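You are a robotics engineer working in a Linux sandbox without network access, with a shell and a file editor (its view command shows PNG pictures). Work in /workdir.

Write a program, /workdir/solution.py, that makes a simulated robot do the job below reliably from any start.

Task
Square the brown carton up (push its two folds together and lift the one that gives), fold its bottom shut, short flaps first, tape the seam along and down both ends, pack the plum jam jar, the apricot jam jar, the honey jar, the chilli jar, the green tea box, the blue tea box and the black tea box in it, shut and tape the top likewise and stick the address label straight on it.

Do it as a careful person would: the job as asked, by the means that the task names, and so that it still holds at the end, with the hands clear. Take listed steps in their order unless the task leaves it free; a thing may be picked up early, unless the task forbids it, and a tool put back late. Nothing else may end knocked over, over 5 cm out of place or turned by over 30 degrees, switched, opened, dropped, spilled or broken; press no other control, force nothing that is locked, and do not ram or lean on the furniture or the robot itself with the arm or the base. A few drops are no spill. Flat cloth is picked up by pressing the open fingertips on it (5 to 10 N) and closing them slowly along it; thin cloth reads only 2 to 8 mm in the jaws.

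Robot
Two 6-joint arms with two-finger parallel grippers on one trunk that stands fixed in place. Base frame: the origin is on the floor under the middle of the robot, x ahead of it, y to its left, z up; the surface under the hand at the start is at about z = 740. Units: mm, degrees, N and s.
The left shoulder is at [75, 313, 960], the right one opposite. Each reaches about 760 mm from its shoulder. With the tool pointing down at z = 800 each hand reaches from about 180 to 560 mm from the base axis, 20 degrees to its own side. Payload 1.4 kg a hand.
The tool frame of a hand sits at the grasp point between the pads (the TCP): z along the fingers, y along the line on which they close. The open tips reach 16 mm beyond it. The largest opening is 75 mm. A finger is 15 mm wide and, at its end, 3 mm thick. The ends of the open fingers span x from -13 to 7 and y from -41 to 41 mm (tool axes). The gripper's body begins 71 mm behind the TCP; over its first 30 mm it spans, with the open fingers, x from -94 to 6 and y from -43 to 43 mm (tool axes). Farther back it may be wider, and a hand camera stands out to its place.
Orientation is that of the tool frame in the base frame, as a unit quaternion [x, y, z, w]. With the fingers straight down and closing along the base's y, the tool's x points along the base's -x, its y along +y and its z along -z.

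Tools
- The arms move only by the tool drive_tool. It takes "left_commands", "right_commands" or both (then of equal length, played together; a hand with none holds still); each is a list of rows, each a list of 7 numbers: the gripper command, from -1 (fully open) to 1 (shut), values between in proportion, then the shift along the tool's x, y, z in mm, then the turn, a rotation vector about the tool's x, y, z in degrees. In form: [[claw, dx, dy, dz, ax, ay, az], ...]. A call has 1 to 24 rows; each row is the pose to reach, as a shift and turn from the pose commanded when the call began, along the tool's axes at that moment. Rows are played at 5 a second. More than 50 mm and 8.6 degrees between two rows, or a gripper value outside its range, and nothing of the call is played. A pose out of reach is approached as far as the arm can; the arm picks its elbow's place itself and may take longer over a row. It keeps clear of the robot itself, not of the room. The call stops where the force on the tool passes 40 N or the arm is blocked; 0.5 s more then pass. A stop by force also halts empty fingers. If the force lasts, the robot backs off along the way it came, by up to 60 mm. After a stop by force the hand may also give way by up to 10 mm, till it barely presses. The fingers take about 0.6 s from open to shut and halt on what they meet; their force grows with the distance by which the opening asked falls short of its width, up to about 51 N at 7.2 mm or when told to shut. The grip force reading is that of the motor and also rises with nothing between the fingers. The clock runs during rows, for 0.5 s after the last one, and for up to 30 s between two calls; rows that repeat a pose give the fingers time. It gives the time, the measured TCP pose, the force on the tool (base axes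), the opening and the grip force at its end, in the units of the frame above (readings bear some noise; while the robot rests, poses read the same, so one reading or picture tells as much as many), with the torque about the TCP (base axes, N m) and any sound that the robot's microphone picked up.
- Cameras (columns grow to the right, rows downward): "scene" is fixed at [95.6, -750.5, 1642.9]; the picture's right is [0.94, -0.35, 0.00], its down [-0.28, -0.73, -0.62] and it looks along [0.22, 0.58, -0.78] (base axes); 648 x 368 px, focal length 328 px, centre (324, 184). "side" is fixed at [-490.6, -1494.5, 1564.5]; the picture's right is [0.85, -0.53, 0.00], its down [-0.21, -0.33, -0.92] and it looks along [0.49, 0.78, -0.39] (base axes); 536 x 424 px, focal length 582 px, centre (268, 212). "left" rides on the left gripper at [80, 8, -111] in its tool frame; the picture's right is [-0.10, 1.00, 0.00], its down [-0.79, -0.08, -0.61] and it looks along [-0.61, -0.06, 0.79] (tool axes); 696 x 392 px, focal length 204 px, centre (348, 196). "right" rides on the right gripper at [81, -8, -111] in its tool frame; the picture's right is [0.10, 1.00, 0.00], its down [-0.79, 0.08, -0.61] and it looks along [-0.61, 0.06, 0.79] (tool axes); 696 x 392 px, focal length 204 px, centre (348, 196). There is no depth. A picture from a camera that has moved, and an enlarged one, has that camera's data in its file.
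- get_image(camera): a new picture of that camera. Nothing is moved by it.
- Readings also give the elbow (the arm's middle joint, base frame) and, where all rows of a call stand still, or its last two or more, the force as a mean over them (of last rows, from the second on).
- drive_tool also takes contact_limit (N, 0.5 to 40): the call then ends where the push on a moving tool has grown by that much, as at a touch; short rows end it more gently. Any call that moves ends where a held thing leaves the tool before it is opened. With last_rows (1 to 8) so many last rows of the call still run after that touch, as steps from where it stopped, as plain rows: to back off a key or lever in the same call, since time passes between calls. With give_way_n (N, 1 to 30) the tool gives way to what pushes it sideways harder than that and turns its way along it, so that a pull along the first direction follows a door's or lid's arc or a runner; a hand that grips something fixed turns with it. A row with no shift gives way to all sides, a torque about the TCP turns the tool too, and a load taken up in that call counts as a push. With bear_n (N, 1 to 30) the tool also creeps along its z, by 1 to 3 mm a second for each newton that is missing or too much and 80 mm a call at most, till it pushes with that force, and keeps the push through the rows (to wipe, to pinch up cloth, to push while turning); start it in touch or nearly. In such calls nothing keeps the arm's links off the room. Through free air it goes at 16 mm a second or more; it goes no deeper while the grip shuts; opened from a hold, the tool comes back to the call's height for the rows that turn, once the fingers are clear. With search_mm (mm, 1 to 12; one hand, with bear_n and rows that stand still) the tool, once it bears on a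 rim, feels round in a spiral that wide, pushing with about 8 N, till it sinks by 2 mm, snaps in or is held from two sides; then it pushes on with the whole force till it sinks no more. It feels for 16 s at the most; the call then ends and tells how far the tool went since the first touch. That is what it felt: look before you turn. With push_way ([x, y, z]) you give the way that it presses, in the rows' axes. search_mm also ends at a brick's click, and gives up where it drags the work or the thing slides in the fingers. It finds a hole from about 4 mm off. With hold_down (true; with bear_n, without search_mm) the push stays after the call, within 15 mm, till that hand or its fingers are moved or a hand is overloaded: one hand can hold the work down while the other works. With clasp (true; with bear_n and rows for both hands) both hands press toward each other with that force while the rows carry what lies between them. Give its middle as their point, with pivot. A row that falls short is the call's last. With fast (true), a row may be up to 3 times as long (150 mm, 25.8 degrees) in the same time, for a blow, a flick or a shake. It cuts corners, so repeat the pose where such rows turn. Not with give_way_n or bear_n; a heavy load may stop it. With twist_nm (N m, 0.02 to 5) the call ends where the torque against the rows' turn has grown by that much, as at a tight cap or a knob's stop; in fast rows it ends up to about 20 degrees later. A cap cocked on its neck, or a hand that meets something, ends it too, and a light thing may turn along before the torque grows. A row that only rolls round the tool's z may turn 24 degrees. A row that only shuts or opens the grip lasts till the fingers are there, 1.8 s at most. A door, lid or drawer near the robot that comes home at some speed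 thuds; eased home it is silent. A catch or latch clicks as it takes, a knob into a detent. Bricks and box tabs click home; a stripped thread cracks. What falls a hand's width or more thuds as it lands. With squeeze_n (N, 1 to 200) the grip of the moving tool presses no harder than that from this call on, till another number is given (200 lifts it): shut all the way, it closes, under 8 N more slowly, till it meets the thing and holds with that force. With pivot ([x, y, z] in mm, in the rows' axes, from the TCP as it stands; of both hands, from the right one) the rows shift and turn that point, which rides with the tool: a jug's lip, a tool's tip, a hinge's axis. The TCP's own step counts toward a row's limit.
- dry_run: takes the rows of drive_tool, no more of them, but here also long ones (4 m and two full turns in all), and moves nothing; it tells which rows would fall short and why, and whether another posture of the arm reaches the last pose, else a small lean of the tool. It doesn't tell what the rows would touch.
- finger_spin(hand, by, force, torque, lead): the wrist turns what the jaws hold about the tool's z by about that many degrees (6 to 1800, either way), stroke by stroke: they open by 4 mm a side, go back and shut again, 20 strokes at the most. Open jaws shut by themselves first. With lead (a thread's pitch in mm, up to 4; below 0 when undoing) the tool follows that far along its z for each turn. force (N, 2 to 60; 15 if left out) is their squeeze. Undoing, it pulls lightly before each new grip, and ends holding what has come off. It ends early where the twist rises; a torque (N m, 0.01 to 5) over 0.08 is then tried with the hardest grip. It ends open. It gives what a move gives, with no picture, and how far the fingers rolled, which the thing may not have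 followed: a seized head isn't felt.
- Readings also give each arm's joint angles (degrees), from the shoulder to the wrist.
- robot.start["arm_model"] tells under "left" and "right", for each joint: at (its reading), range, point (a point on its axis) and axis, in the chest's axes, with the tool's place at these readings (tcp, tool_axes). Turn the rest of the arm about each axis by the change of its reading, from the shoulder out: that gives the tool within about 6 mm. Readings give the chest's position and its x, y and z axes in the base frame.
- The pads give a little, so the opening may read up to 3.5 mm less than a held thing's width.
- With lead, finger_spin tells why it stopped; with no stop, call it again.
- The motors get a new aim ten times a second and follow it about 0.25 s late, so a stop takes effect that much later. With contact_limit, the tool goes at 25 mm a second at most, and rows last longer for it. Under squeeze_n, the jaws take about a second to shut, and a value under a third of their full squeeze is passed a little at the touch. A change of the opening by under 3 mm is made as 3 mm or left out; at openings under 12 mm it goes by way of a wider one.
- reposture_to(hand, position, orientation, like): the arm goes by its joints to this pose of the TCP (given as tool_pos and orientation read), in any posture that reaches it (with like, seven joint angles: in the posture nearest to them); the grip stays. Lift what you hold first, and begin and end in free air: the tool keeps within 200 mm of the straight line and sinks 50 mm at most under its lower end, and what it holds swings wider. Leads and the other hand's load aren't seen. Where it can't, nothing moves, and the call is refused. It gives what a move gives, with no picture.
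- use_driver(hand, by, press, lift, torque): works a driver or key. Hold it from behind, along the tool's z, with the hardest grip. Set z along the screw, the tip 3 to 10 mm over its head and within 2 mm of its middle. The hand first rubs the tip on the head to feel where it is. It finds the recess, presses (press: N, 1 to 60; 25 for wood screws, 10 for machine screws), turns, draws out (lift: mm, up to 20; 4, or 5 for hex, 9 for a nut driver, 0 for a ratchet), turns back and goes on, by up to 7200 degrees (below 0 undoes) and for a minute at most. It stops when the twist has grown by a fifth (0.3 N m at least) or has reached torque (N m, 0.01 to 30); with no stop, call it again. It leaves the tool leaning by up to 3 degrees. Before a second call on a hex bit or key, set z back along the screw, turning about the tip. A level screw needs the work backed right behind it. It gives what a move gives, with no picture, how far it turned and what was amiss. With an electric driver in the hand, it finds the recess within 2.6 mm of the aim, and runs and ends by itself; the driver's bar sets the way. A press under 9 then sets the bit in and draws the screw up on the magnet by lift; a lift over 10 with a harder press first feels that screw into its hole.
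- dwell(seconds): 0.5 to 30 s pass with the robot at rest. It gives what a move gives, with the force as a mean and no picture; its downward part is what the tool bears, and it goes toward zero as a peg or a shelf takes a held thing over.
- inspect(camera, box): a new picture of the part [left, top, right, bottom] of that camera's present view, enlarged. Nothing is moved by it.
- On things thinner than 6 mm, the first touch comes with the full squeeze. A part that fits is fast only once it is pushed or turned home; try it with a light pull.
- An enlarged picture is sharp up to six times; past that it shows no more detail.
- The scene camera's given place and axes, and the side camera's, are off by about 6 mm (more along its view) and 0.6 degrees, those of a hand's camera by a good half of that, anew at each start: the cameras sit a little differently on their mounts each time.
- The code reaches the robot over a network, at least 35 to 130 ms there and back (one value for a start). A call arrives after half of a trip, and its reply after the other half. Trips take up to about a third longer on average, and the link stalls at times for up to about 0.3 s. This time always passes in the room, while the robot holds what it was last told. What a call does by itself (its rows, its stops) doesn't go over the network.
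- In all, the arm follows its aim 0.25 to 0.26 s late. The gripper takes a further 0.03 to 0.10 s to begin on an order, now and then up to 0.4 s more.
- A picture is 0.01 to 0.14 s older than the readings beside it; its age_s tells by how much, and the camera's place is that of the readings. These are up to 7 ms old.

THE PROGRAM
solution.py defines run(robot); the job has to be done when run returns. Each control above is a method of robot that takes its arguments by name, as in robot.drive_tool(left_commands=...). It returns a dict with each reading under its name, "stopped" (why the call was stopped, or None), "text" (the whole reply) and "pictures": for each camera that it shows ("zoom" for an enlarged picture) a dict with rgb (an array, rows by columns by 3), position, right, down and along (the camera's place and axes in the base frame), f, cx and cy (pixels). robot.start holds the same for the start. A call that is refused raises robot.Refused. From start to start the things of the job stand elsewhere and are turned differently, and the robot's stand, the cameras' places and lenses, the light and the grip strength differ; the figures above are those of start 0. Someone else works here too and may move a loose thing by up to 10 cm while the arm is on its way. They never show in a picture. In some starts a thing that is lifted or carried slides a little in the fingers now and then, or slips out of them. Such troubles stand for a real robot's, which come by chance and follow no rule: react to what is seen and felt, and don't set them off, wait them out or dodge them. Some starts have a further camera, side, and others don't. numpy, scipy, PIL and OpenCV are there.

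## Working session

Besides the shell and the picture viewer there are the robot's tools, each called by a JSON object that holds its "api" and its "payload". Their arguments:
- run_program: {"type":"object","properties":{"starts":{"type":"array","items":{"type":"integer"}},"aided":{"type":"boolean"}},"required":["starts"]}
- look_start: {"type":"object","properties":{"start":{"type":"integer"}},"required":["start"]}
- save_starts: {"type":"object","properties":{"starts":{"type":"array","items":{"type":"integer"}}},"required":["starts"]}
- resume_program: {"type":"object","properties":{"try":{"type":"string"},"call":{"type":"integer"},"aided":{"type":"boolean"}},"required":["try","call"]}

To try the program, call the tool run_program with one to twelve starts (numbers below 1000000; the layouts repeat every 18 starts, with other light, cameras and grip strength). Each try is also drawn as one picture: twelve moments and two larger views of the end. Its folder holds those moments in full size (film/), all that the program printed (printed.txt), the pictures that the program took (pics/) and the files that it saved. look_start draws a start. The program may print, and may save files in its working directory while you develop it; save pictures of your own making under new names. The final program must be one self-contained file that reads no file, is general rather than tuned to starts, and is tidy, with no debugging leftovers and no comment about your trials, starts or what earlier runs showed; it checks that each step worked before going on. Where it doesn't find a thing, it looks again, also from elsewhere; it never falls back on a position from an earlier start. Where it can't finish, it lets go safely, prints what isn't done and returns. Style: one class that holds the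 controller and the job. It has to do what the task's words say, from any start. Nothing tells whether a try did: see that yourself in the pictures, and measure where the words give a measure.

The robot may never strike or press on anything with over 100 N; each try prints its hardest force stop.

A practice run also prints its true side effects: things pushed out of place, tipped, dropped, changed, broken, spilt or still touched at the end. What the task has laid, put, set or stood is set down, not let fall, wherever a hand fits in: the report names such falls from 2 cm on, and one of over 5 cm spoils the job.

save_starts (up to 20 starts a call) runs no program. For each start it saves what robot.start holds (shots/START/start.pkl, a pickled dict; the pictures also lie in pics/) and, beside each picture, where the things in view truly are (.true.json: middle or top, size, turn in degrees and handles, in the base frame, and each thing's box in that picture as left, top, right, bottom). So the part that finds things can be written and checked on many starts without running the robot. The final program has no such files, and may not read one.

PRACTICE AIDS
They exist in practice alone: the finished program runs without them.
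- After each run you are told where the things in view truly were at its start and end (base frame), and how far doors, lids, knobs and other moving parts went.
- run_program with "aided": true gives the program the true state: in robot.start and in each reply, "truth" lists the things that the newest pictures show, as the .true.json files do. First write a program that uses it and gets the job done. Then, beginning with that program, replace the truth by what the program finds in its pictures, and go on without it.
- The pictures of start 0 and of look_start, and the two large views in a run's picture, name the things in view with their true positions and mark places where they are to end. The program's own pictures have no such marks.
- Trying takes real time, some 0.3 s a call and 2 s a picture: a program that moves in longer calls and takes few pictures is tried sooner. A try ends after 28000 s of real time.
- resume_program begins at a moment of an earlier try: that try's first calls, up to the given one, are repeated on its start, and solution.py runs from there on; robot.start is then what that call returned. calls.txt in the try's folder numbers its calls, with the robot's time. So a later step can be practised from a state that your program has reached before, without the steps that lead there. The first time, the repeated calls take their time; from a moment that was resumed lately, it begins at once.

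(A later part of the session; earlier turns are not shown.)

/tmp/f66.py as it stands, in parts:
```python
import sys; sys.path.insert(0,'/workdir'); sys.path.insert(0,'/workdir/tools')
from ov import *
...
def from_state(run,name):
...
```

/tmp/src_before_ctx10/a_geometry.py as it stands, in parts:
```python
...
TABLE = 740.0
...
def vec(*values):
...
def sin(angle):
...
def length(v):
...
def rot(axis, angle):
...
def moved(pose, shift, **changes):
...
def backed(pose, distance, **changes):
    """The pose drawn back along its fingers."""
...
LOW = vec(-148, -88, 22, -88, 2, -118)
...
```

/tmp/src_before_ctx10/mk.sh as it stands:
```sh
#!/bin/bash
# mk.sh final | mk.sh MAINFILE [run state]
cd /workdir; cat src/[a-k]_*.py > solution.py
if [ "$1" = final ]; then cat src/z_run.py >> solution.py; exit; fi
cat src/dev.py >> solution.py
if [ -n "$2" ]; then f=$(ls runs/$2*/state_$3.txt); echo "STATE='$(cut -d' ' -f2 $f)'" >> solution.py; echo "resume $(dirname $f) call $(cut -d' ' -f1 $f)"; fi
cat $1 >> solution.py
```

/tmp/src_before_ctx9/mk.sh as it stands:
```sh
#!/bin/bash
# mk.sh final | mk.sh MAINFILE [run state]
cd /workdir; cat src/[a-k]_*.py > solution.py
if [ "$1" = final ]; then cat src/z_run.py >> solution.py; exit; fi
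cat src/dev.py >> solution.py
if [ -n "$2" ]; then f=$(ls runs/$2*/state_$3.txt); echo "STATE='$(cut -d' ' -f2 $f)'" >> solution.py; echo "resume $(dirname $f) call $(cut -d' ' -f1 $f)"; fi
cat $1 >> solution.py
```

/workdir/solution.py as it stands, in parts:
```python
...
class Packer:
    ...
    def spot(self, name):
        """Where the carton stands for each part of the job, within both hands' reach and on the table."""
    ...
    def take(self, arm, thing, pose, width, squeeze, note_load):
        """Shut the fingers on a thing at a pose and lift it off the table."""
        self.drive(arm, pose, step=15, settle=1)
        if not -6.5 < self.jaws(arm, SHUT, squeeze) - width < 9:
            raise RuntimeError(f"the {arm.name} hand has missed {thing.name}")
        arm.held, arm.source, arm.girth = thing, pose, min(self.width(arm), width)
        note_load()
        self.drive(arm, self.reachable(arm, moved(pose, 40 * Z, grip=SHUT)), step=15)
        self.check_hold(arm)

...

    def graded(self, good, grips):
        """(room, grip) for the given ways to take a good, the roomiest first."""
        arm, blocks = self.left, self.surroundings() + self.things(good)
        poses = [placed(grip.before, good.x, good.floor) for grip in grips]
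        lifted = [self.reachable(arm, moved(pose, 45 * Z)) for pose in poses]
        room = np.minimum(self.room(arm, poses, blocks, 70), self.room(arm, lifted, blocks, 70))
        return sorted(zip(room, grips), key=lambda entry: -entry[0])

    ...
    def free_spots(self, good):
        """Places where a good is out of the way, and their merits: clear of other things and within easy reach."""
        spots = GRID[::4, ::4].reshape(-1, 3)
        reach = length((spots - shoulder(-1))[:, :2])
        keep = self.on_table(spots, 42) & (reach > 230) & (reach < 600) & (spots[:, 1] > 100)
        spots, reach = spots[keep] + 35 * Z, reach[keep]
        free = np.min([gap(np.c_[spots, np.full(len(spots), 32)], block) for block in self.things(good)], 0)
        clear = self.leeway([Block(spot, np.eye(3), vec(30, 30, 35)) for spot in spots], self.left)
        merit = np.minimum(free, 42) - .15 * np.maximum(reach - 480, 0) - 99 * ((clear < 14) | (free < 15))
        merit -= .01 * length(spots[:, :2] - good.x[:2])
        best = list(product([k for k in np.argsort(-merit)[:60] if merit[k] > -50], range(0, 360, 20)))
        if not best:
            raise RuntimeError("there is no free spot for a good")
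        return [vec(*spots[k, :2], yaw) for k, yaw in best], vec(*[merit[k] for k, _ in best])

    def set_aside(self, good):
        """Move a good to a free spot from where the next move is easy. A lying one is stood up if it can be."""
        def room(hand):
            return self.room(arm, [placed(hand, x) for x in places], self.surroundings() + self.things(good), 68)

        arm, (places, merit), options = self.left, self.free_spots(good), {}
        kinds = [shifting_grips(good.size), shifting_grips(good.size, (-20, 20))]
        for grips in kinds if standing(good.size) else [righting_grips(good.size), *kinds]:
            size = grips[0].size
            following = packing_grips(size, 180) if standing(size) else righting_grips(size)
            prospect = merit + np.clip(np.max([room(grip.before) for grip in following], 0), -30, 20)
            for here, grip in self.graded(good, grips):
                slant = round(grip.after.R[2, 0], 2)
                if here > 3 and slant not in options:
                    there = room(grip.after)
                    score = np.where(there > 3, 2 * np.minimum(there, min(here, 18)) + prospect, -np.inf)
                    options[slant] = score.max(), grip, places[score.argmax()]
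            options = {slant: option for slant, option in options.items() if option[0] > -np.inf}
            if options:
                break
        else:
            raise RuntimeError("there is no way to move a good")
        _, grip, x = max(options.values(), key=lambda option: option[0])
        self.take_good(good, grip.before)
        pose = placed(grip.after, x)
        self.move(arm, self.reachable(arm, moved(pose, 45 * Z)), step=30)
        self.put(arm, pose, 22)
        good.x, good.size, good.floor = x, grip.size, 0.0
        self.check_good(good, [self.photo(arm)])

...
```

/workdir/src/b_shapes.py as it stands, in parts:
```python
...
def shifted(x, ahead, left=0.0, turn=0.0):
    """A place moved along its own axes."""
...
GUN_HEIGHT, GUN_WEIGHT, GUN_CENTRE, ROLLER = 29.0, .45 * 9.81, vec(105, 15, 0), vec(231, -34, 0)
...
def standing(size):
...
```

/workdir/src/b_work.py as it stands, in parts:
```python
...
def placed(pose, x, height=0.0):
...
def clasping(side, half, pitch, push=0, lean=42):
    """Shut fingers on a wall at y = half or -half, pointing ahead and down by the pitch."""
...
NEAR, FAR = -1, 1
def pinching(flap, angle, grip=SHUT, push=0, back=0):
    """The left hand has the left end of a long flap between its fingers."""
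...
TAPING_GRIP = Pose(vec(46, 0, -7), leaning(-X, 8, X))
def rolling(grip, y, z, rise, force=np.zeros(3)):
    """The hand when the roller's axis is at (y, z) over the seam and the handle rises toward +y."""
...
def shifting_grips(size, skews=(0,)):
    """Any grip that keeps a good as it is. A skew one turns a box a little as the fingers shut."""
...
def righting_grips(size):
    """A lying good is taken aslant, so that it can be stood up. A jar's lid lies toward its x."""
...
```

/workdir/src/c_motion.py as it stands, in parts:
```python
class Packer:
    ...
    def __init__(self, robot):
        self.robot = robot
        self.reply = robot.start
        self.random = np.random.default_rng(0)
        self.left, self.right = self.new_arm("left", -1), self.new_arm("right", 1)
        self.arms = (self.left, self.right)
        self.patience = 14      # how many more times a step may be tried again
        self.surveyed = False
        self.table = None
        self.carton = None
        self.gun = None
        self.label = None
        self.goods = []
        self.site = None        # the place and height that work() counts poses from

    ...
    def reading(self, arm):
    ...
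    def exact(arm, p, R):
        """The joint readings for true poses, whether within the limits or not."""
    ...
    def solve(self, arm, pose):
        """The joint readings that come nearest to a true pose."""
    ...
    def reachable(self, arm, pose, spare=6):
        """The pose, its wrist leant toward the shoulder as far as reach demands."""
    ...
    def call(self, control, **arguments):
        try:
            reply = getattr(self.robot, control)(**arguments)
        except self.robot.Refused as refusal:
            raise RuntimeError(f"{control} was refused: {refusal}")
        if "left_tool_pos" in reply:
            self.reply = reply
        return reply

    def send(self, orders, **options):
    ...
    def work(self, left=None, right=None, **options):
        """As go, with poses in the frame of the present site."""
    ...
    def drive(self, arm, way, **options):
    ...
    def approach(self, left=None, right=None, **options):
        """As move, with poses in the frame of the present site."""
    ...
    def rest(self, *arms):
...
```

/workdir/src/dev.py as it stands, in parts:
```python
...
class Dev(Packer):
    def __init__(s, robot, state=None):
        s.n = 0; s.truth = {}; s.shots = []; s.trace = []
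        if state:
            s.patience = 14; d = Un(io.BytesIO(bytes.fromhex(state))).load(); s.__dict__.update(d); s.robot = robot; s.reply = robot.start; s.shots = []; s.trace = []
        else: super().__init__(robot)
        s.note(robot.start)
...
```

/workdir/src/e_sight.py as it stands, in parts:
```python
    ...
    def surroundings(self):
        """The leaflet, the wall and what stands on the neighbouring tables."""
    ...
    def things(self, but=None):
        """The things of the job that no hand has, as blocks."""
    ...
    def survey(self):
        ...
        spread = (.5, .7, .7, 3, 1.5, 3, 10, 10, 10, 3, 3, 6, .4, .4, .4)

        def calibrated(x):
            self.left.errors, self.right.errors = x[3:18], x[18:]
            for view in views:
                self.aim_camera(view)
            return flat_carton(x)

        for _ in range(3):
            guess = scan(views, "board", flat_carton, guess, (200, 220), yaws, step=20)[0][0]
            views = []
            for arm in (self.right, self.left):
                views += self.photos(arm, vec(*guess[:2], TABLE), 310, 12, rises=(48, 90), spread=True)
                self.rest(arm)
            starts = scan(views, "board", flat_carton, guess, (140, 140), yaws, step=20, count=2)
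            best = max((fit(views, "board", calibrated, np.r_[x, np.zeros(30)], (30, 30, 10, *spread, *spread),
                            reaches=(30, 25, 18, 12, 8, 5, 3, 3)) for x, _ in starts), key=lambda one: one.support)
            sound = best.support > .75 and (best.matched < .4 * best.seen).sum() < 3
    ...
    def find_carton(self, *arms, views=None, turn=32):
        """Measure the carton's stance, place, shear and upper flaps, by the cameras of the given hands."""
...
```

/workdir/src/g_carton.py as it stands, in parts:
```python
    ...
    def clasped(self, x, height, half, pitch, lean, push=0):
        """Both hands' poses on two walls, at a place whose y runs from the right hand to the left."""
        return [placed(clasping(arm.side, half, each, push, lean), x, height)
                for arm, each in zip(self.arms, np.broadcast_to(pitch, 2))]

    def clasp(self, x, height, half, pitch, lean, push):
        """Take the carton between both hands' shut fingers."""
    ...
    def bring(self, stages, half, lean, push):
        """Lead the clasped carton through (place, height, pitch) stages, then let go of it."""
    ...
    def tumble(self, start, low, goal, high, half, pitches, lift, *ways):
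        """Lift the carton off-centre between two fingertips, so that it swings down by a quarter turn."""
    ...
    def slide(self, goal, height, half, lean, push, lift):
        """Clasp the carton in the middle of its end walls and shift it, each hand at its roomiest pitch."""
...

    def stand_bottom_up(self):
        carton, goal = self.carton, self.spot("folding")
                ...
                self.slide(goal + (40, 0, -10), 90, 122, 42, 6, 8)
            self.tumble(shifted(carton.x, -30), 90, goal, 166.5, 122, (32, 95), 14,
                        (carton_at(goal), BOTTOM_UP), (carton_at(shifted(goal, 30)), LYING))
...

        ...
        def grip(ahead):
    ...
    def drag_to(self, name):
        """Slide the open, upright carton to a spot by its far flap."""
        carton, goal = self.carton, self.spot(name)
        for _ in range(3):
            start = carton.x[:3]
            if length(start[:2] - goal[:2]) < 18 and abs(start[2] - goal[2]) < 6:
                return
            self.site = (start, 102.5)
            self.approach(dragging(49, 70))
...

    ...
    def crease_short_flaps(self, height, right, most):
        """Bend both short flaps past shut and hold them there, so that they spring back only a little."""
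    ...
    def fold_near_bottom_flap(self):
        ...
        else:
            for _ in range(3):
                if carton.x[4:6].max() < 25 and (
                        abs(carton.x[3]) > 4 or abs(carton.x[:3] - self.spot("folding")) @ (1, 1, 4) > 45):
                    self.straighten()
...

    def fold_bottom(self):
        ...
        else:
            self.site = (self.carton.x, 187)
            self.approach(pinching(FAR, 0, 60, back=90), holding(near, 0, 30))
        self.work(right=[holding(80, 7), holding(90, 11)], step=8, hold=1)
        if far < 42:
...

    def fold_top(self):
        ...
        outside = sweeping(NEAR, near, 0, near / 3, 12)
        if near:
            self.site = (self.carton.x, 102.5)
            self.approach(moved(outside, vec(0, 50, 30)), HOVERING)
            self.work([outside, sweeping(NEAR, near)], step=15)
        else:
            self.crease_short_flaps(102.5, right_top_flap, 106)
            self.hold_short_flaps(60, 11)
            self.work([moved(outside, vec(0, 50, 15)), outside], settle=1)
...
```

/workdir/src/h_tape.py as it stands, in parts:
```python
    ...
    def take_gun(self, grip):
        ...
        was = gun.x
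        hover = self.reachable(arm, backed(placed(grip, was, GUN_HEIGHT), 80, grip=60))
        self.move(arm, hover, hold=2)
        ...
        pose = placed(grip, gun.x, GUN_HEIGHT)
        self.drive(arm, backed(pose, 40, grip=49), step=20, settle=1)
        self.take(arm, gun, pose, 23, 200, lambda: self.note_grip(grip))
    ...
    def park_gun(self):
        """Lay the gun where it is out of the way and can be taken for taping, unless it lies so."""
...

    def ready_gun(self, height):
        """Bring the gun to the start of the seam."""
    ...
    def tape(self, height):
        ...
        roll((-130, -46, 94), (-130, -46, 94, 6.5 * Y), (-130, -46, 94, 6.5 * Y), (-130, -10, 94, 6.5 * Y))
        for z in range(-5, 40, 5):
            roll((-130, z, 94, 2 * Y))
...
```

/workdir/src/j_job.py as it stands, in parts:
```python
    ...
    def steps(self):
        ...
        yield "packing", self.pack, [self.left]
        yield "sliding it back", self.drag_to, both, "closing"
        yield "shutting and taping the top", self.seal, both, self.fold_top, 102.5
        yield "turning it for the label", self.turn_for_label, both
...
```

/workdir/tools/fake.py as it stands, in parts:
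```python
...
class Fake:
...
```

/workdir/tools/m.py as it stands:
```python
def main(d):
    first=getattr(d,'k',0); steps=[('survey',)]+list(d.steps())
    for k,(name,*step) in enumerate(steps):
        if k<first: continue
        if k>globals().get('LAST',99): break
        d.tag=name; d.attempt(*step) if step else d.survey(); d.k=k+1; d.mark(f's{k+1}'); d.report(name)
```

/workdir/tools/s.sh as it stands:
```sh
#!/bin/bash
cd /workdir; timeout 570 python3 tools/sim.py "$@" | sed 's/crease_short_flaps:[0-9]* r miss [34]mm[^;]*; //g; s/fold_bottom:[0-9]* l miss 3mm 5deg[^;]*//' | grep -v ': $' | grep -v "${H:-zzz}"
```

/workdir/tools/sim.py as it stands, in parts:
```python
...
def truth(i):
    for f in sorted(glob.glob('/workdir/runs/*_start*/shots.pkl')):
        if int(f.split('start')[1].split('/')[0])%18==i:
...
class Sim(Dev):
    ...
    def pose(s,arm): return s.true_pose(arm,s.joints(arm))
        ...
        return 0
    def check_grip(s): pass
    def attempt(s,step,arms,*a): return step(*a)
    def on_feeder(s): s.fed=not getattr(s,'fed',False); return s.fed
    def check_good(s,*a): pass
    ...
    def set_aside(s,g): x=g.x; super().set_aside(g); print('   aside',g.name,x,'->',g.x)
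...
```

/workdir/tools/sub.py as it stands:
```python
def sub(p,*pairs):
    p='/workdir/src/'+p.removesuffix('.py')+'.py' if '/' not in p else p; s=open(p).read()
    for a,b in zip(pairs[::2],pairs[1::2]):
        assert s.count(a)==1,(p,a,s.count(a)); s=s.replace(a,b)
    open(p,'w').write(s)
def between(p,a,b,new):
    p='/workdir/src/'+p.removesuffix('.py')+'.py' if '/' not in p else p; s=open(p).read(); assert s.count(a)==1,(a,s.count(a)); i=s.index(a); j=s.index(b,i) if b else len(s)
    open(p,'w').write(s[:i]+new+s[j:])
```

```bash
cd /workdir && cp -r src /tmp/src_077 && cat > /tmp/e1.py <<'EOF'
import sys; sys.path.insert(0,'/workdir/tools')
from sub import *
sub('f_goods',
'''        self.drive(arm, pose, step=15, settle=1)
        if not -6.5''','''        self.drive(arm, pose, step=15, settle=1)
        if length(self.pose(arm).p - pose.p) > 16:
            raise RuntimeError(f"the {arm.name} fingers don't get round {thing.name}")
        if not -6.5''',
'''    def graded(self, good, grips):
        """(room, grip) for the given ways to take a good, the roomiest first."""
        arm, blocks = self.left, self.surroundings() + self.things(good)
        poses = [placed(grip.before, good.x, good.floor) for grip in grips]
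        lifted = [self.reachable(arm, moved(pose, 45 * Z)) for pose in poses]
        room = np.minimum(self.room(arm, poses, blocks, 70), self.room(arm, lifted, blocks, 70))
''','''    def grip_room(self, good, poses):
        """The left hand's room at each pose. A nearly straight elbow counts as little room: it follows badly."""
        elbow = self.exact(self.left, vec(*[pose.p for pose in poses]), vec(*[pose.R for pose in poses]))[:, 2]
        return np.minimum(self.room(self.left, poses, self.surroundings() + self.things(good), 69), .45 * (elbow - LOW[2]))

    def graded(self, good, grips):
        """(room, grip) for the given ways to take a good, the roomiest first."""
        poses = [placed(grip.before, good.x, good.floor) for grip in grips]
        lifted = [self.reachable(self.left, moved(pose, 45 * Z), 19) for pose in poses]
        room = np.minimum(self.grip_room(good, poses), self.grip_room(good, lifted))
''',
'''            return self.room(arm, [placed(hand, x) for x in places], self.surroundings() + self.things(good), 68)
''','''            return self.grip_room(good, [placed(hand, x) for x in places])
''',
'''        for grips in kinds if standing(good.size) else [righting_grips(good.size), *kinds]:
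''','''        for least, grips in product((3, -8), kinds if standing(good.size) else [righting_grips(good.size), *kinds]):
''',
'if here > 3 and slant','if here > least and slant')
sub('f_goods','''self.reachable(self.left, moved(pose, 45 * Z), 19)''','''self.reachable(self.left, moved(pose, 45 * Z))''',
'''room = np.minimum(self.grip_room(good, poses), self.grip_room(good, lifted))''',
'''room = np.minimum(self.grip_room(good, poses), self.room(self.left, lifted, self.surroundings() + self.things(good), 69))''')
sub('c_motion','''        self.patience = 14      # how many more times a step may be tried again
''','''        self.patience = 14      # how many more times a step may be tried again
        self.ripped = False     # whether tape has been heard to run off its roll
''','''            self.reply = reply
        return reply''','''            self.reply = reply
            self.ripped |= any(line.startswith("heard") and "rip" in line for line in reply["text"].splitlines())
        return reply''')
sub('h_tape','''backed(pose, 40, grip=49)''','''backed(pose, 52, grip=49)''',
'''backed(placed(grip, was, GUN_HEIGHT), 80, grip=60)''','''backed(placed(grip, was, GUN_HEIGHT), 85, grip=60)''')
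between('h_tape','    def ready_gun(self, height):','        for z in range(-5, 40, 5):','''    def roll(self, *stages, **options):
        self.work(right=[rolling(self.gun.grip, *stage) for stage in stages], **{"step": 8, "hold": 1, **options})

    def start_tape(self, height):
        """Take the gun and roll it up the right end wall, till the tape is heard to run."""
        self.park_gun()
        self.take_gun(TAPING_GRIP)
        self.site, roller = (self.carton.x, height), self.right.point
        self.approach(right=rolling(self.gun.grip, -200, 50, 85), step=20, hold=3)
        self.check_grip()
        if length(self.right.point - roller) > 20:
            raise RuntimeError("the tape gun has turned in the fingers")
        self.roll((-175, -20, 92), (-150, -46, 94), step=20, settle=2)
        self.ripped = False
        self.roll((-130, -46, 94), (-130, -46, 94, 6.5 * Y), (-130, -46, 94, 6.5 * Y), (-130, -10, 94, 6.5 * Y))
        if not self.ripped:
            self.roll((-150, -10, 94), (-190, 20, 88), step=20)
            raise RuntimeError("the tape doesn't take on the wall")

    def tape(self, height):
        """Roll the tape up one end wall, along the seam and down the other, and cut it there."""
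        arm, gun, roll = self.right, self.gun, self.roll

        def roller():
            p, R = self.pose(arm)[:2]
            return (p + R @ arm.point - (*self.carton.x[:2], TABLE + height)) @ rot(Z, self.carton.x[2])

        self.attempt(self.start_tape, [arm], height)
''')
sub('g_carton','''        return [placed(clasping(arm.side, half, each, push, lean), x, height)
                for arm, each in zip(self.arms, np.broadcast_to(pitch, 2))]''',
'''        return [placed(clasping(side, y, angle, push, lean), x, z)
                for side, z, y, angle in np.broadcast((-1, 1), height, half, pitch)]''',
'''    def stand_bottom_up(self):''','''    def off_spot(self, name, distance, turn):
        away = self.carton.x[:3] - self.spot(name)
        return length(away[:2]) > distance or abs(away[2]) > turn

    def true_up(self):
        """Push the lying tube's top over till it is square, against the left hand lower down."""
        x, heights = shifted(self.carton.x, -30), vec(80, 150)
        self.clasp(x, heights, vec(122, 122 - 63 * sin(self.carton.x[3])), 50, 42, 2)
        self.bring([(x, heights, 50)] * 8, vec(122, 110), 42, 4.5)
        self.carton.x[3] = 0
        self.find_carton(*self.arms)

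    def stand_bottom_up(self):''',
'''            self.tumble(shifted(carton.x, -30), 90,''','''            if carton.x[3] < -10:
                self.true_up()
            self.tumble(shifted(carton.x, -30), 90,''',
'''        carton, goal = self.carton, self.spot(name)
        for _ in range(3):
            start = carton.x[:3]
            if length(start[:2] - goal[:2]) < 18 and abs(start[2] - goal[2]) < 6:
                return
''','''        for _ in range(3):
            start, goal = self.carton.x[:3], self.spot(name)
            if not self.off_spot(name, 18, 6):
                return
''',
'''                if carton.x[4:6].max() < 25 and (
                        abs(carton.x[3]) > 4 or abs(carton.x[:3] - self.spot("folding")) @ (1, 1, 4) > 45):''',
'''                if carton.x[4:6].max() < 25 and (abs(carton.x[3]) > 4 or self.off_spot("folding", 25, 6)):''',
'''        else:
            self.site = (self.carton.x, 187)
            self.approach(pinching(FAR, 0, 60, back=90)''','''        else:
            if self.off_spot("taping", 25, 7):
                self.slide(self.spot("taping"), 140, 124, 27, 6, 0)
            self.site = (self.carton.x, 187)
            self.approach(pinching(FAR, 0, 60, back=90)''',
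'''        if near:
            self.site = (self.carton.x, 102.5)
''','''        if near:
            if self.off_spot("closing", 25, 7):
                self.slide(self.spot("closing"), 64, 124, 27, 9, 0)
            self.site = (self.carton.x, 102.5)
''','''        else:
            self.crease_short_flaps(102.5''','''        else:
            self.drag_to("closing")
            self.crease_short_flaps(102.5''')
sub('j_job','''        yield "sliding it back", self.drag_to, both, "closing"
''','')
sub('dev',"s.patience = 14; d =","s.patience = 14; s.ripped = False; d =")
sub('/workdir/tools/sim.py',"    def check_grip(s): pass\n","    def check_grip(s): pass\n    ripped=property(lambda s:True,lambda s,v:None)\n")
EOF
python /tmp/e1.py && src/mk.sh tools/m.py && cat > /tmp/f67.py <<'EOF'
from f66 import *
for run in ('077_start66','077_start67'):
    d=from_state(run,'fail'); d.worst={}
    for a in d.arms:
        q=d.solve(a,a.aim); 
    g=min((g for g in d.goods if not g.packed),key=lambda g:d.graded(g,shifting_grips(g.size))[0][0])
    print(run,g.x,d.graded(g,shifting_grips(g.size))[0][0])
    d.robot=Fake(int(run[-2:])%18); d.reply=d.robot.start
    for a in d.arms: a.command=d.reading(a)._replace(grip=70); a.aim=d.pose(a)._replace(grip=70)
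    d.surveyed=False; d.rest(*d.arms); d.surveyed=True
    d.set_aside(g); print(d.worst)
EOF
cd /tmp && python f67.py; cd /workdir; (tools/s.sh 12 13 15 17 &  tools/s.sh 0 3 14 16; wait) | cut -c1-220
```

```text
077_start66 [180.6  28.8   4.3] 1.2884185474068772
   aside a good [180.6  28.8   4.3] -> [240. 460. 280.]
{('take:1298', 'l', 'body'): (np.float64(9.928383554199257), 'body -10'), ('set_aside:1404', 'l', 'body'): (np.float64(1.9325032481294215), 'body -2')}
077_start67 [776.6 252.8  -7.1] -5.528664724576345
   aside a good [776.6 252.8  -7.1] -> [540. 280.  80.]
{('take_good:1337', 'l', 'env0'): (np.float64(2.8131014551490443), 'env0 -3'), ('take_good:1343', 'l', 'env0'): (np.float64(7.330630964736969), 'env0 -7'), ('take:1291', 'l', 'env0'): (np.float64(8.111080510744216), 'env0 -8')}
layout 12 {'near': np.float64(165.0), 'middle': np.float64(-85.0)} C [383.8 -68.8   5. ] G [ 319. -371.    3.] L [ 369. -512.  -20.]
   gun [ 319. -371.    3.] -> [ 540. -380.  -80.]
   aside black tea box [ 298.  209. -153.] -> [460. 340. 220.]
   aside apricot jam jar [191.  32.  66.] -> [260. 420.   0.]
 1 squaring the carton up t=258 cpu=4: take:1298 l body -1
 3 shutting and taping the bottom t=566 cpu=4: crease_short_flaps:1662 r miss 5mm 12deg q=[-6 22 67 86 60 79]; hold_short_flaps:1677 l links 46; fold_near_bottom_flap:1731 l miss 3mm 5deg q=[ 40 -15 160 -42  78  58]
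   aside plum jam jar [199. 187. -71.] -> [360. 260. 200.]
 6 packing t=867 cpu=6: take:1291 l cam 53
 7 shutting and taping the top t=1091 cpu=3: fold_top:1769 l links 50; fold_top:1770 l links 51; shut_far_flap:1697 l cam 62; tape:1904 l links 51
   gun [ 540. -380.  -80.] -> [ 319. -371.    3.]
  [423|0] label in hand 0 support 1.00
  label 0 1.0 carton [420. -50.   2.] {'name': 'address label', 'centre': [369.0, -512.0, 815.0], 'size': [76.0, 114.0, 0.0], 'yaw': -110.0, 'tilt': 0, 'foot_top_z': [814.0, 816.0]}
 total 1237 calls 443
layout 13 {'near': np.float64(280.0), 'middle': np.float64(5.0)} C [462.6  35.    0. ] G [ 383. -279.    0.] L [ 513. -405.    0.]
   gun [ 383. -279.    0.] -> [ 380. -360. -100.]
   aside black tea box [533. 327.  30.] -> [520. 400.  80.]
   aside green tea box [649.  94.  85.] -> [400. 400.  40.]
 3 shutting and taping the bottom t=567 cpu=5: crease_short_flaps:1662 r miss 5mm 12deg q=[-6 22 67 86 60 79]; hold_short_flaps:1677 l links 46; fold_near_bottom_flap:1731 l miss 3mm 5deg q=[ 40 -15 160 -42  78  58]
   aside chilli jar [640. 175. 151.] -> [520. 180.  80.]
   aside honey jar [ 683.  284. -160.] -> [540. 280. 280.]
   aside blue tea box [ 625.  387. -177.] -> [520. 380. 120.]
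 7 shutting and taping the top t=1160 cpu=4: fold_top:1769 l links 50; fold_top:1770 l links 51; shut_far_flap:1697 l cam 62; tape:1904 l links 51
   gun [ 380. -360. -100.] -> [ 383. -279.    0.]
  [444|0] label in hand 0 support 1.00
  label 0 1.0 carton [420. -36.   2.] {'name': 'address label', 'centre': [513.0, -405.0, 815.0], 'size': [76.0, 114.0, 0.0], 'yaw': -90.0, 'tilt': 0, 'foot_top_z': [814.0, 816.0], 'box': [0, 291, 22, 302]}
 total 1308 calls 464
15 survey simulate:92 survey:36 15
layout 17 {'near': np.float64(260.0), 'middle': np.float64(-50.0)} C [467.3  10.1 -13. ] G [ 353. -335.    4.] L [ 444. -462.   -3.]
   gun [ 353. -335.    4.] -> [ 300. -480.   70.]
   aside green tea box [292.  94. -91.] -> [320. 400.   0.]
   aside blue tea box [ 547.  285. -168.] -> [500. 480. 280.]
 1 squaring the carton up t=268 cpu=4: square_up:1515 l miss 3mm 7deg q=[ 7 46 43 86 57 -3]
 3 shutting and taping the bottom t=576 cpu=6: crease_short_flaps:1662 r miss 5mm 12deg q=[-6 22 67 86 60 79]; hold_short_flaps:1677 l links 46; fold_near_bottom_flap:1731 l miss 3mm 5deg q=[ 40 -15 160 -42  78  58]
   aside black tea box [677. 331. -37.] -> [540. 300.  80.]
 7 shutting and taping the top t=1097 cpu=4: fold_top:1769 l links 50; fold_top:1770 l links 51; shut_far_flap:1697 l cam 62; tape:1904 l links 51
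   gun [ 300. -480.   70.] -> [ 353. -335.    4.]
  [416|0] label in hand 0 support 1.00
  label 0 1.0 carton [420. -50.   2.] {'name': 'address label', 'centre': [444.0, -462.0, 815.0], 'size': [76.0, 114.0, 0.0], 'yaw': -93.0, 'tilt': 0, 'foot_top_z': [814.0, 816.0], 'box': [0, 235, 39, 262]}
 total 1240 calls 436
layout 0 {'near': 220, 'middle': -150} C [ 363.3 -123.4   16. ] G [ 356. -427.    8.] L [ 339. -589.   -1.]
   gun [ 356. -427.    8.] -> [ 540. -420.  -80.]
   aside plum jam jar [339. 149. -44.] -> [380. 380.   0.]
   aside green tea box [ 441.  155. -108.] -> [520. 340. 260.]
   aside black tea box [ 574.    5. -152.] -> [480. 160. 260.]
 3 shutting and taping the bottom t=591 cpu=4: crease_short_flaps:1662 r miss 5mm 12deg q=[-6 22 67 86 60 79]; hold_short_flaps:1677 l links 46; fold_near_bottom_flap:1731 l miss 3mm 5deg q=[ 40 -15 160 -42  78  58]
   aside blue tea box [619. 256.  93.] -> [540. 280. 100.]
   aside black tea box [480. 160. 260.] -> [480. 180. 280.]
 7 shutting and taping the top t=1123 cpu=3: fold_top:1769 l links 50; fold_top:1770 l links 51; shut_far_flap:1697 l cam 62; tape:1904 l links 51
   gun [ 540. -420.  -80.] -> [ 356. -427.    8.]
  [447|0] label in hand 0 support 1.00
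  label 0 1.0 carton [420. -50.   2.] {'name': 'address label', 'centre': [339.0, -590.0, 815.0], 'size': [76.0, 114.0, 0.0], 'yaw': -91.0, 'tilt': 0, 'foot_top_z': [814.0, 816.0]}
 total 1271 calls 467
layout 3 {'near': 265, 'middle': -45} C [463.1 -19.4  21. ] G [ 399. -276.  -10.] L [ 502. -470.    8.]
   gun [ 399. -276.  -10.] -> [ 380. -340. -110.]
   aside apricot jam jar [ 368.  267. -163.] -> [340. 320.  80.]
   aside honey jar [ 648.   29. -112.] -> [500. 500. 280.]
 3 shutting and taping the bottom t=568 cpu=5: crease_short_flaps:1662 r miss 5mm 12deg q=[-6 22 67 86 60 79]; hold_short_flaps:1677 l links 46; fold_near_bottom_flap:1731 l miss 3mm 5deg q=[ 40 -15 160 -42  78  58]
   aside black tea box [600. 419. -43.] -> [520. 420. 260.]
   aside green tea box [702. 288. 160.] -> [540. 300. 100.]
 7 shutting and taping the top t=1139 cpu=4: fold_top:1769 l links 50; fold_top:1770 l links 51; shut_far_flap:1697 l cam 62; tape:1904 l links 51
   gun [ 380. -340. -110.] -> [ 399. -276.  -10.]
  [435|0] label in hand 0 support 1.00
  label 0 1.0 carton [420. -50.   2.] {'name': 'address label', 'centre': [502.0, -470.0, 815.0], 'size': [76.0, 114.0, 0.0], 'yaw': -82.0, 'tilt': 0, 'foot_top_z': [814.0, 816.0]}
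 total 1290 calls 455
layout 14 {'near': np.float64(315.0), 'middle': np.float64(-10.0)} C [512.6  35.    0. ] G [ 433. -279.    0.] L [ 563. -405.    0.]
   gun [ 433. -279.    0.] -> [ 440. -320. -110.]
   aside honey jar [540. 272. -94.] -> [460. 540. 280.]
   aside chilli jar [695. 157. -34.] -> [360. 540. 100.]
 3 shutting and taping the bottom t=574 cpu=5: crease_short_flaps:1662 r miss 5mm 13deg q=[-6 26 61 86 60 80]; hold_short_flaps:1677 l links 47; fold_near_bottom_flap:1731 l miss 2mm 4deg q=[ 39  -7 160 -53  77  60]
   aside black tea box [679. 366. -71.] -> [540. 320. 260.]
   aside green tea box [ 752.  257. -130.] -> [540. 300. 260.]
 7 shutting and taping the top t=1115 cpu=4: fold_top:1769 l links 50; fold_top:1770 l links 51
   gun [ 440. -320. -110.] -> [ 433. -279.    0.]
  [428|0] label in hand 0 support 1.00
  label 0 1.0 carton [430. -36.   2.] {'name': 'address label', 'centre': [563.0, -405.0, 815.0], 'size': [76.0, 114.0, 0.0], 'yaw': -90.0, 'tilt': 0, 'foot_top_z': [814.0, 816.0], 'box': [0, 265, 42, 287]}
 total 1263 calls 448
layout 16 {'near': np.float64(220.0), 'middle': np.float64(10.0)} C [390.8  31.2  19. ] G [ 337. -284.    5.] L [ 421. -445.   -4.]
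   gun [ 337. -284.    5.] -> [ 540. -320.  -70.]
   aside honey jar [369. 288. -71.] -> [280. 480.   0.]
 3 shutting and taping the bottom t=544 cpu=5: crease_short_flaps:1662 r miss 5mm 12deg q=[-6 22 67 86 60 79]; hold_short_flaps:1677 l links 46; fold_near_bottom_flap:1731 l miss 3mm 5deg q=[ 40 -15 160 -42  78  58]
   aside blue tea box [582. 191.  72.] -> [520. 200.  60.]
   aside black tea box [ 451.  553. -121.] -> [460. 560. 280.]
 7 shutting and taping the top t=1103 cpu=3: fold_top:1769 l links 50; fold_top:1770 l links 51; shut_far_flap:1697 l cam 62; tape:1904 l links 51
   gun [ 540. -320.  -70.] -> [ 337. -284.    5.]
  [428|0] label in hand 0 support 1.00
  label 0 1.0 carton [420.  -30.1   2. ] {'name': 'address label', 'centre': [421.0, -445.0, 815.0], 'size': [76.0, 114.0, 0.0], 'yaw': -94.0, 'tilt': 0, 'foot_top_z': [814.0, 816.0]}
 total 1257 calls 449
```

```bash
cd /workdir && cat > /tmp/e2.py <<'EOF'
import sys; sys.path.insert(0,'/workdir/tools')
from sub import *
sub('f_goods','np.maximum(reach - 480, 0)','np.maximum(reach - 450, 0)',
'prospect = merit + np.clip(np.max([room(grip.before) for grip in following], 0), -30, 20)','prospect = merit + 3 * np.clip(np.max([room(grip.before) for grip in following], 0), -10, 14)')
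sub('/workdir/tools/sim.py',"sorted(glob.glob('/workdir/runs/*_start*/shots.pkl')):","sorted(glob.glob('/workdir/runs/*_start*/shots.pkl'),key=lambda f:('/077' not in f,'/073' not in f,f)):")
EOF
python /tmp/e2.py && src/mk.sh tools/m.py && (H='gun \|label\|^ 3 \|^ 7 ' tools/s.sh 0 1 2 3 4 5 6 7 8 > /tmp/o1 &  H='gun \|label\|^ 3 \|^ 7 ' tools/s.sh 9 10 11 12 13 14 15 16 17 > /tmp/o2; wait); cat /tmp/o1 /tmp/o2 | sed 's/ {.*//; s/ tea box//; s/   aside//; s/\. / /g; s/  */ /g' | tr '\n' ';' | sed 's/layout/\nL/g' | cut -c1-420; echo; src/mk.sh tools/m.py 077_start76 t185; echo "LAST=2" >> solution.py
```

```text
L 0; plum jam jar [339 149 -44.] -> [380 380 0.]; green [ 441 155 -108.] -> [500 360 260.]; black [ 574 5 -152.] -> [280 400 0.]; blue [619 256 93.] -> [500 260 60.]; total 1259 calls 457;
L 1; black [352 324 82.] -> [360 440 100.]; green [ 472 347 -115.] -> [320 580 160.]; total 1250 calls 440;
L 2; chilli jar [461 327 172.] -> [340 540 160.]; black [541 305 89.] -> [460 560 120.]; honey jar [637 310 -25.] -> [500 320 60.]; green [ 546 477 -180.] -> [480 460 120.]; total 1256 calls 445;
L 3; apricot jam jar [ 368 267 -163.] -> [340 320 80.]; honey jar [ 648 29 -112.] -> [340 500 280.]; black [600 419 -43.] -> [500 380 260.]; green [702 288 160.] -> [500 280 100.]; total 1275 calls 450;
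L 4; plum jam jar [ 350 286 -109.] -> [340 520 140.]; green [581 392 -6.] -> [500 380 80.]; total 1238 calls 437;
L 5; plum jam jar [363 280 -54.] -> [320 280 0.]; blue [444 362 90.] -> [480 380 40.]; green [550 292 -44.] -> [500 300 60.]; total 1257 calls 441;
L 6; honey jar [434 145 171.] -> [500 180 80.]; apricot jam jar [338 151 -28.] -> [260 180 0.]; blue [560 71 40.] -> [520 280 60.]; chilli jar [620 211 113.] -> [480 380 80.]; total 1242 calls 448;
L 7; green [468 256 6.] -> [420 440 0.]; apricot jam jar [382 265 22.] -> [320 420 20.]; black [648 313 52.] -> [500 320 60.]; blue [ 669 217 -124.] -> [500 220 240.]; total 1252 calls 455;
L 8; apricot jam jar [406 225 -8.] -> [400 460 280.]; chilli jar [735 208 67.] -> [480 240 20.]; green [530 402 -26.] -> [500 380 260.]; black [ 633 184 -123.] -> [500 240 240.]; total 1269 calls 450;
L 9; apricot jam jar [352 262 178.] -> [360 460 200.]; honey jar [725 286 -7.] -> [500 280 60.]; green [629 154 -4.] -> [500 220 280.]; total 1253 calls 449;
L 10; black [471 311 103.] -> [480 400 60.]; plum jam jar [ 373 320 -142.] -> [500 500 280.]; honey jar [674 235 -27.] -> [320 540 0.]; 1 squaring the carton up t=287 cpu=5: square_up:1490 l miss 3mm 7deg q=[ -6 57 41 86 59 -19]; square_up:1515 l miss 4mm 9deg q=[ 1 53 44 86 51 -13]; find_carton:1195 l miss 2mm 4deg q=[ 4 44 45 86 58 -7]; blue [610 432 28.] -> [500 380 80.]; green [749 303 -2.] -> [500 300 60.]; tota
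L 11; plum jam jar [265 231 84.] -> [340 440 80.]; black [575 246 152.] -> [500 240 100.]; total 1239 calls 438;
L 12; black [ 298 209 -153.] -> [460 340 0.]; apricot jam jar [191 32 66.] -> [260 420 0.]; 1 squaring the carton up t=263 cpu=4: take:1298 l body -1; plum jam jar [199 187 -71.] -> [360 260 200.]; 6 packing t=871 cpu=6: take:1291 l cam 53; total 1241 calls 444;
L 13; black [533 327 30.] -> [400 400 0.]; green [649 94 85.] -> [360 500 100.]; chilli jar [640 175 151.] -> [500 220 80.]; honey jar [ 683 284 -160.] -> [500 280 120.]; blue [ 625 387 -177.] -> [500 380 120.]; total 1291 calls 460;
L 14; honey jar [540 272 -94.] -> [440 540 320.]; chilli jar [695 157 -34.] -> [360 540 340.]; black [679 366 -71.] -> [500 360 240.]; green [ 752 257 -130.] -> [500 260 240.]; total 1254 calls 445;
L 15; black [644 83 -38.] -> [340 480 0.]; blue [631 294 121.] -> [500 300 60.]; total 1228 calls 427;
L 16; honey jar [369 288 -71.] -> [280 480 0.]; blue [582 191 72.] -> [500 220 60.]; black [ 451 553 -121.] -> [440 540 280.]; total 1257 calls 449;
L 17; green [292 94 -91.] -> [300 400 0.]; blue [ 547 285 -168.] -> [440 520 280.]; 1 squaring the carton up t=265 cpu=4: square_up:1515 l miss 3mm 7deg q=[ 7 46 43 86 57 -3]; black [677 331 -37.] -> [500 340 60.]; total 1221 calls 434;

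resume runs/077_start76 call 185
```

{"api": "resume_program", "payload": {"try": "077_start76", "call": 185, "aided": true}}

```text
start 76: the program ran to its end; ended at 489 s after 29 calls; force stops 0; side effects: none; picture: runs/078_start76/film.png
truly, at the start (base frame, mm): brown carton middle [352.0, 58.0, 742.0], turned -67.0 degrees; plum jam jar middle [350.0, 286.0, 771.0], turned -109.0 degrees; brown carton inside top [311.0, 40.0, 828.0], turned -67.0 degrees; apricot jam jar middle [279.0, 425.0, 771.0], turned -159.0 degrees; honey jar middle [551.0, 308.0, 771.0], turned 141.0 degrees; chilli jar middle [605.0, 230.0, 771.0], turned -18.0 degrees; green tea box middle [581.0, 392.0, 774.0], turned -6.0 degrees; blue tea box middle [441.0, 355.0, 774.0], turned -159.0 degrees; black tea box middle [453.0, 469.0, 774.0], turned -180.0 degrees; address label middle [576.0, -469.0, 815.0], turned -109.0 degrees; brown carton front bottom flap middle [266.0, 21.0, 742.0], turned to 0.0 degrees (shut 90.0, open 0.0); brown carton left bottom flap middle [256.0, 55.0, 749.0], turned to 0.0 degrees (shut 90.0, open 0.0); brown carton left wall middle [339.0, 90.0, 749.0], turned to 2.0 degrees (shut 90.0, open 0.0); brown carton back bottom flap middle [331.0, -135.0, 752.0], turned to 0.0 degrees (shut 90.0, open 0.0); brown carton back wall middle [418.0, -99.0, 752.0], turned to 178.0 degrees (shut 90.0, open 0.0); brown carton right bottom flap middle [348.0, -166.0, 745.0], turned to -0.0 degrees (shut 90.0, open 0.0)
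truly, at the end (base frame, mm): brown carton middle [327.0, -69.0, 876.0], turned -79.0 degrees; plum jam jar middle [342.0, 517.0, 771.0], turned 173.0 degrees; brown carton inside top [412.0, -52.0, 921.0], turned -79.0 degrees; apricot jam jar middle [279.0, 425.0, 771.0], turned -159.0 degrees; honey jar middle [551.0, 308.0, 771.0], turned 141.0 degrees; chilli jar middle [605.0, 230.0, 771.0], turned -18.0 degrees; green tea box middle [581.0, 392.0, 774.0], turned -6.0 degrees; blue tea box middle [441.0, 355.0, 774.0], turned -159.0 degrees; black tea box middle [453.0, 469.0, 774.0], turned -180.0 degrees; address label middle [576.0, -469.0, 815.0], turned -109.0 degrees; brown carton right bottom flap middle [436.0, -176.0, 966.0], turned to -1.0 degrees (shut 90.0, open 0.0); brown carton right wall middle [436.0, -175.0, 876.0], turned to 87.3 degrees (shut 90.0, open 0.0); brown carton front bottom flap middle [327.0, -69.0, 970.0], turned to 0.8 degrees (shut 90.0, open 0.0); brown carton left bottom flap middle [389.0, 64.0, 966.0], turned to -0.0 degrees (shut 90.0, open 0.0); brown carton left wall middle [389.0, 64.0, 876.0], turned to 87.3 degrees (shut 90.0, open 0.0); brown carton right top flap middle [436.0, -175.0, 787.0], turned to 0.0 degrees (shut 90.0, open 0.0)
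truly, parts that move: brown carton front bottom flap turns from 90 (shut) to 0 (open) degrees: 0 at the start, 0 to 1 on the way, 0.8 at the end; brown carton left bottom flap turns from 90 (shut) to 0 (open) degrees: 0 at the start, 0 to 0 on the way, -0 at the end; brown carton left wall turns from 90 (shut) to 0 (open) degrees: 2 at the start, 2 to 135 on the way, 87.3 at the end; brown carton back bottom flap turns from 90 (shut) to 0 (open) degrees: 0 at the start, 0 to 0.1 on the way, 0.1 at the end; brown carton back wall turns from 90 (shut) to 0 (open) degrees: 178 at the start, 45 to 178 on the way, 92.7 at the end; brown carton right bottom flap turns from 90 (shut) to 0 (open) degrees: -0 at the start, -1.1 to -0 on the way, -1 at the end; brown carton left top flap turns from 90 (shut) to 0 (open) degrees: 0 at the start, 0 to 11.1 on the way, 1.3 at the end; brown carton back top flap turns from 90 (shut) to 0 (open) degrees: 0 at the start, -1 to 0 on the way, -0.7 at the end
```

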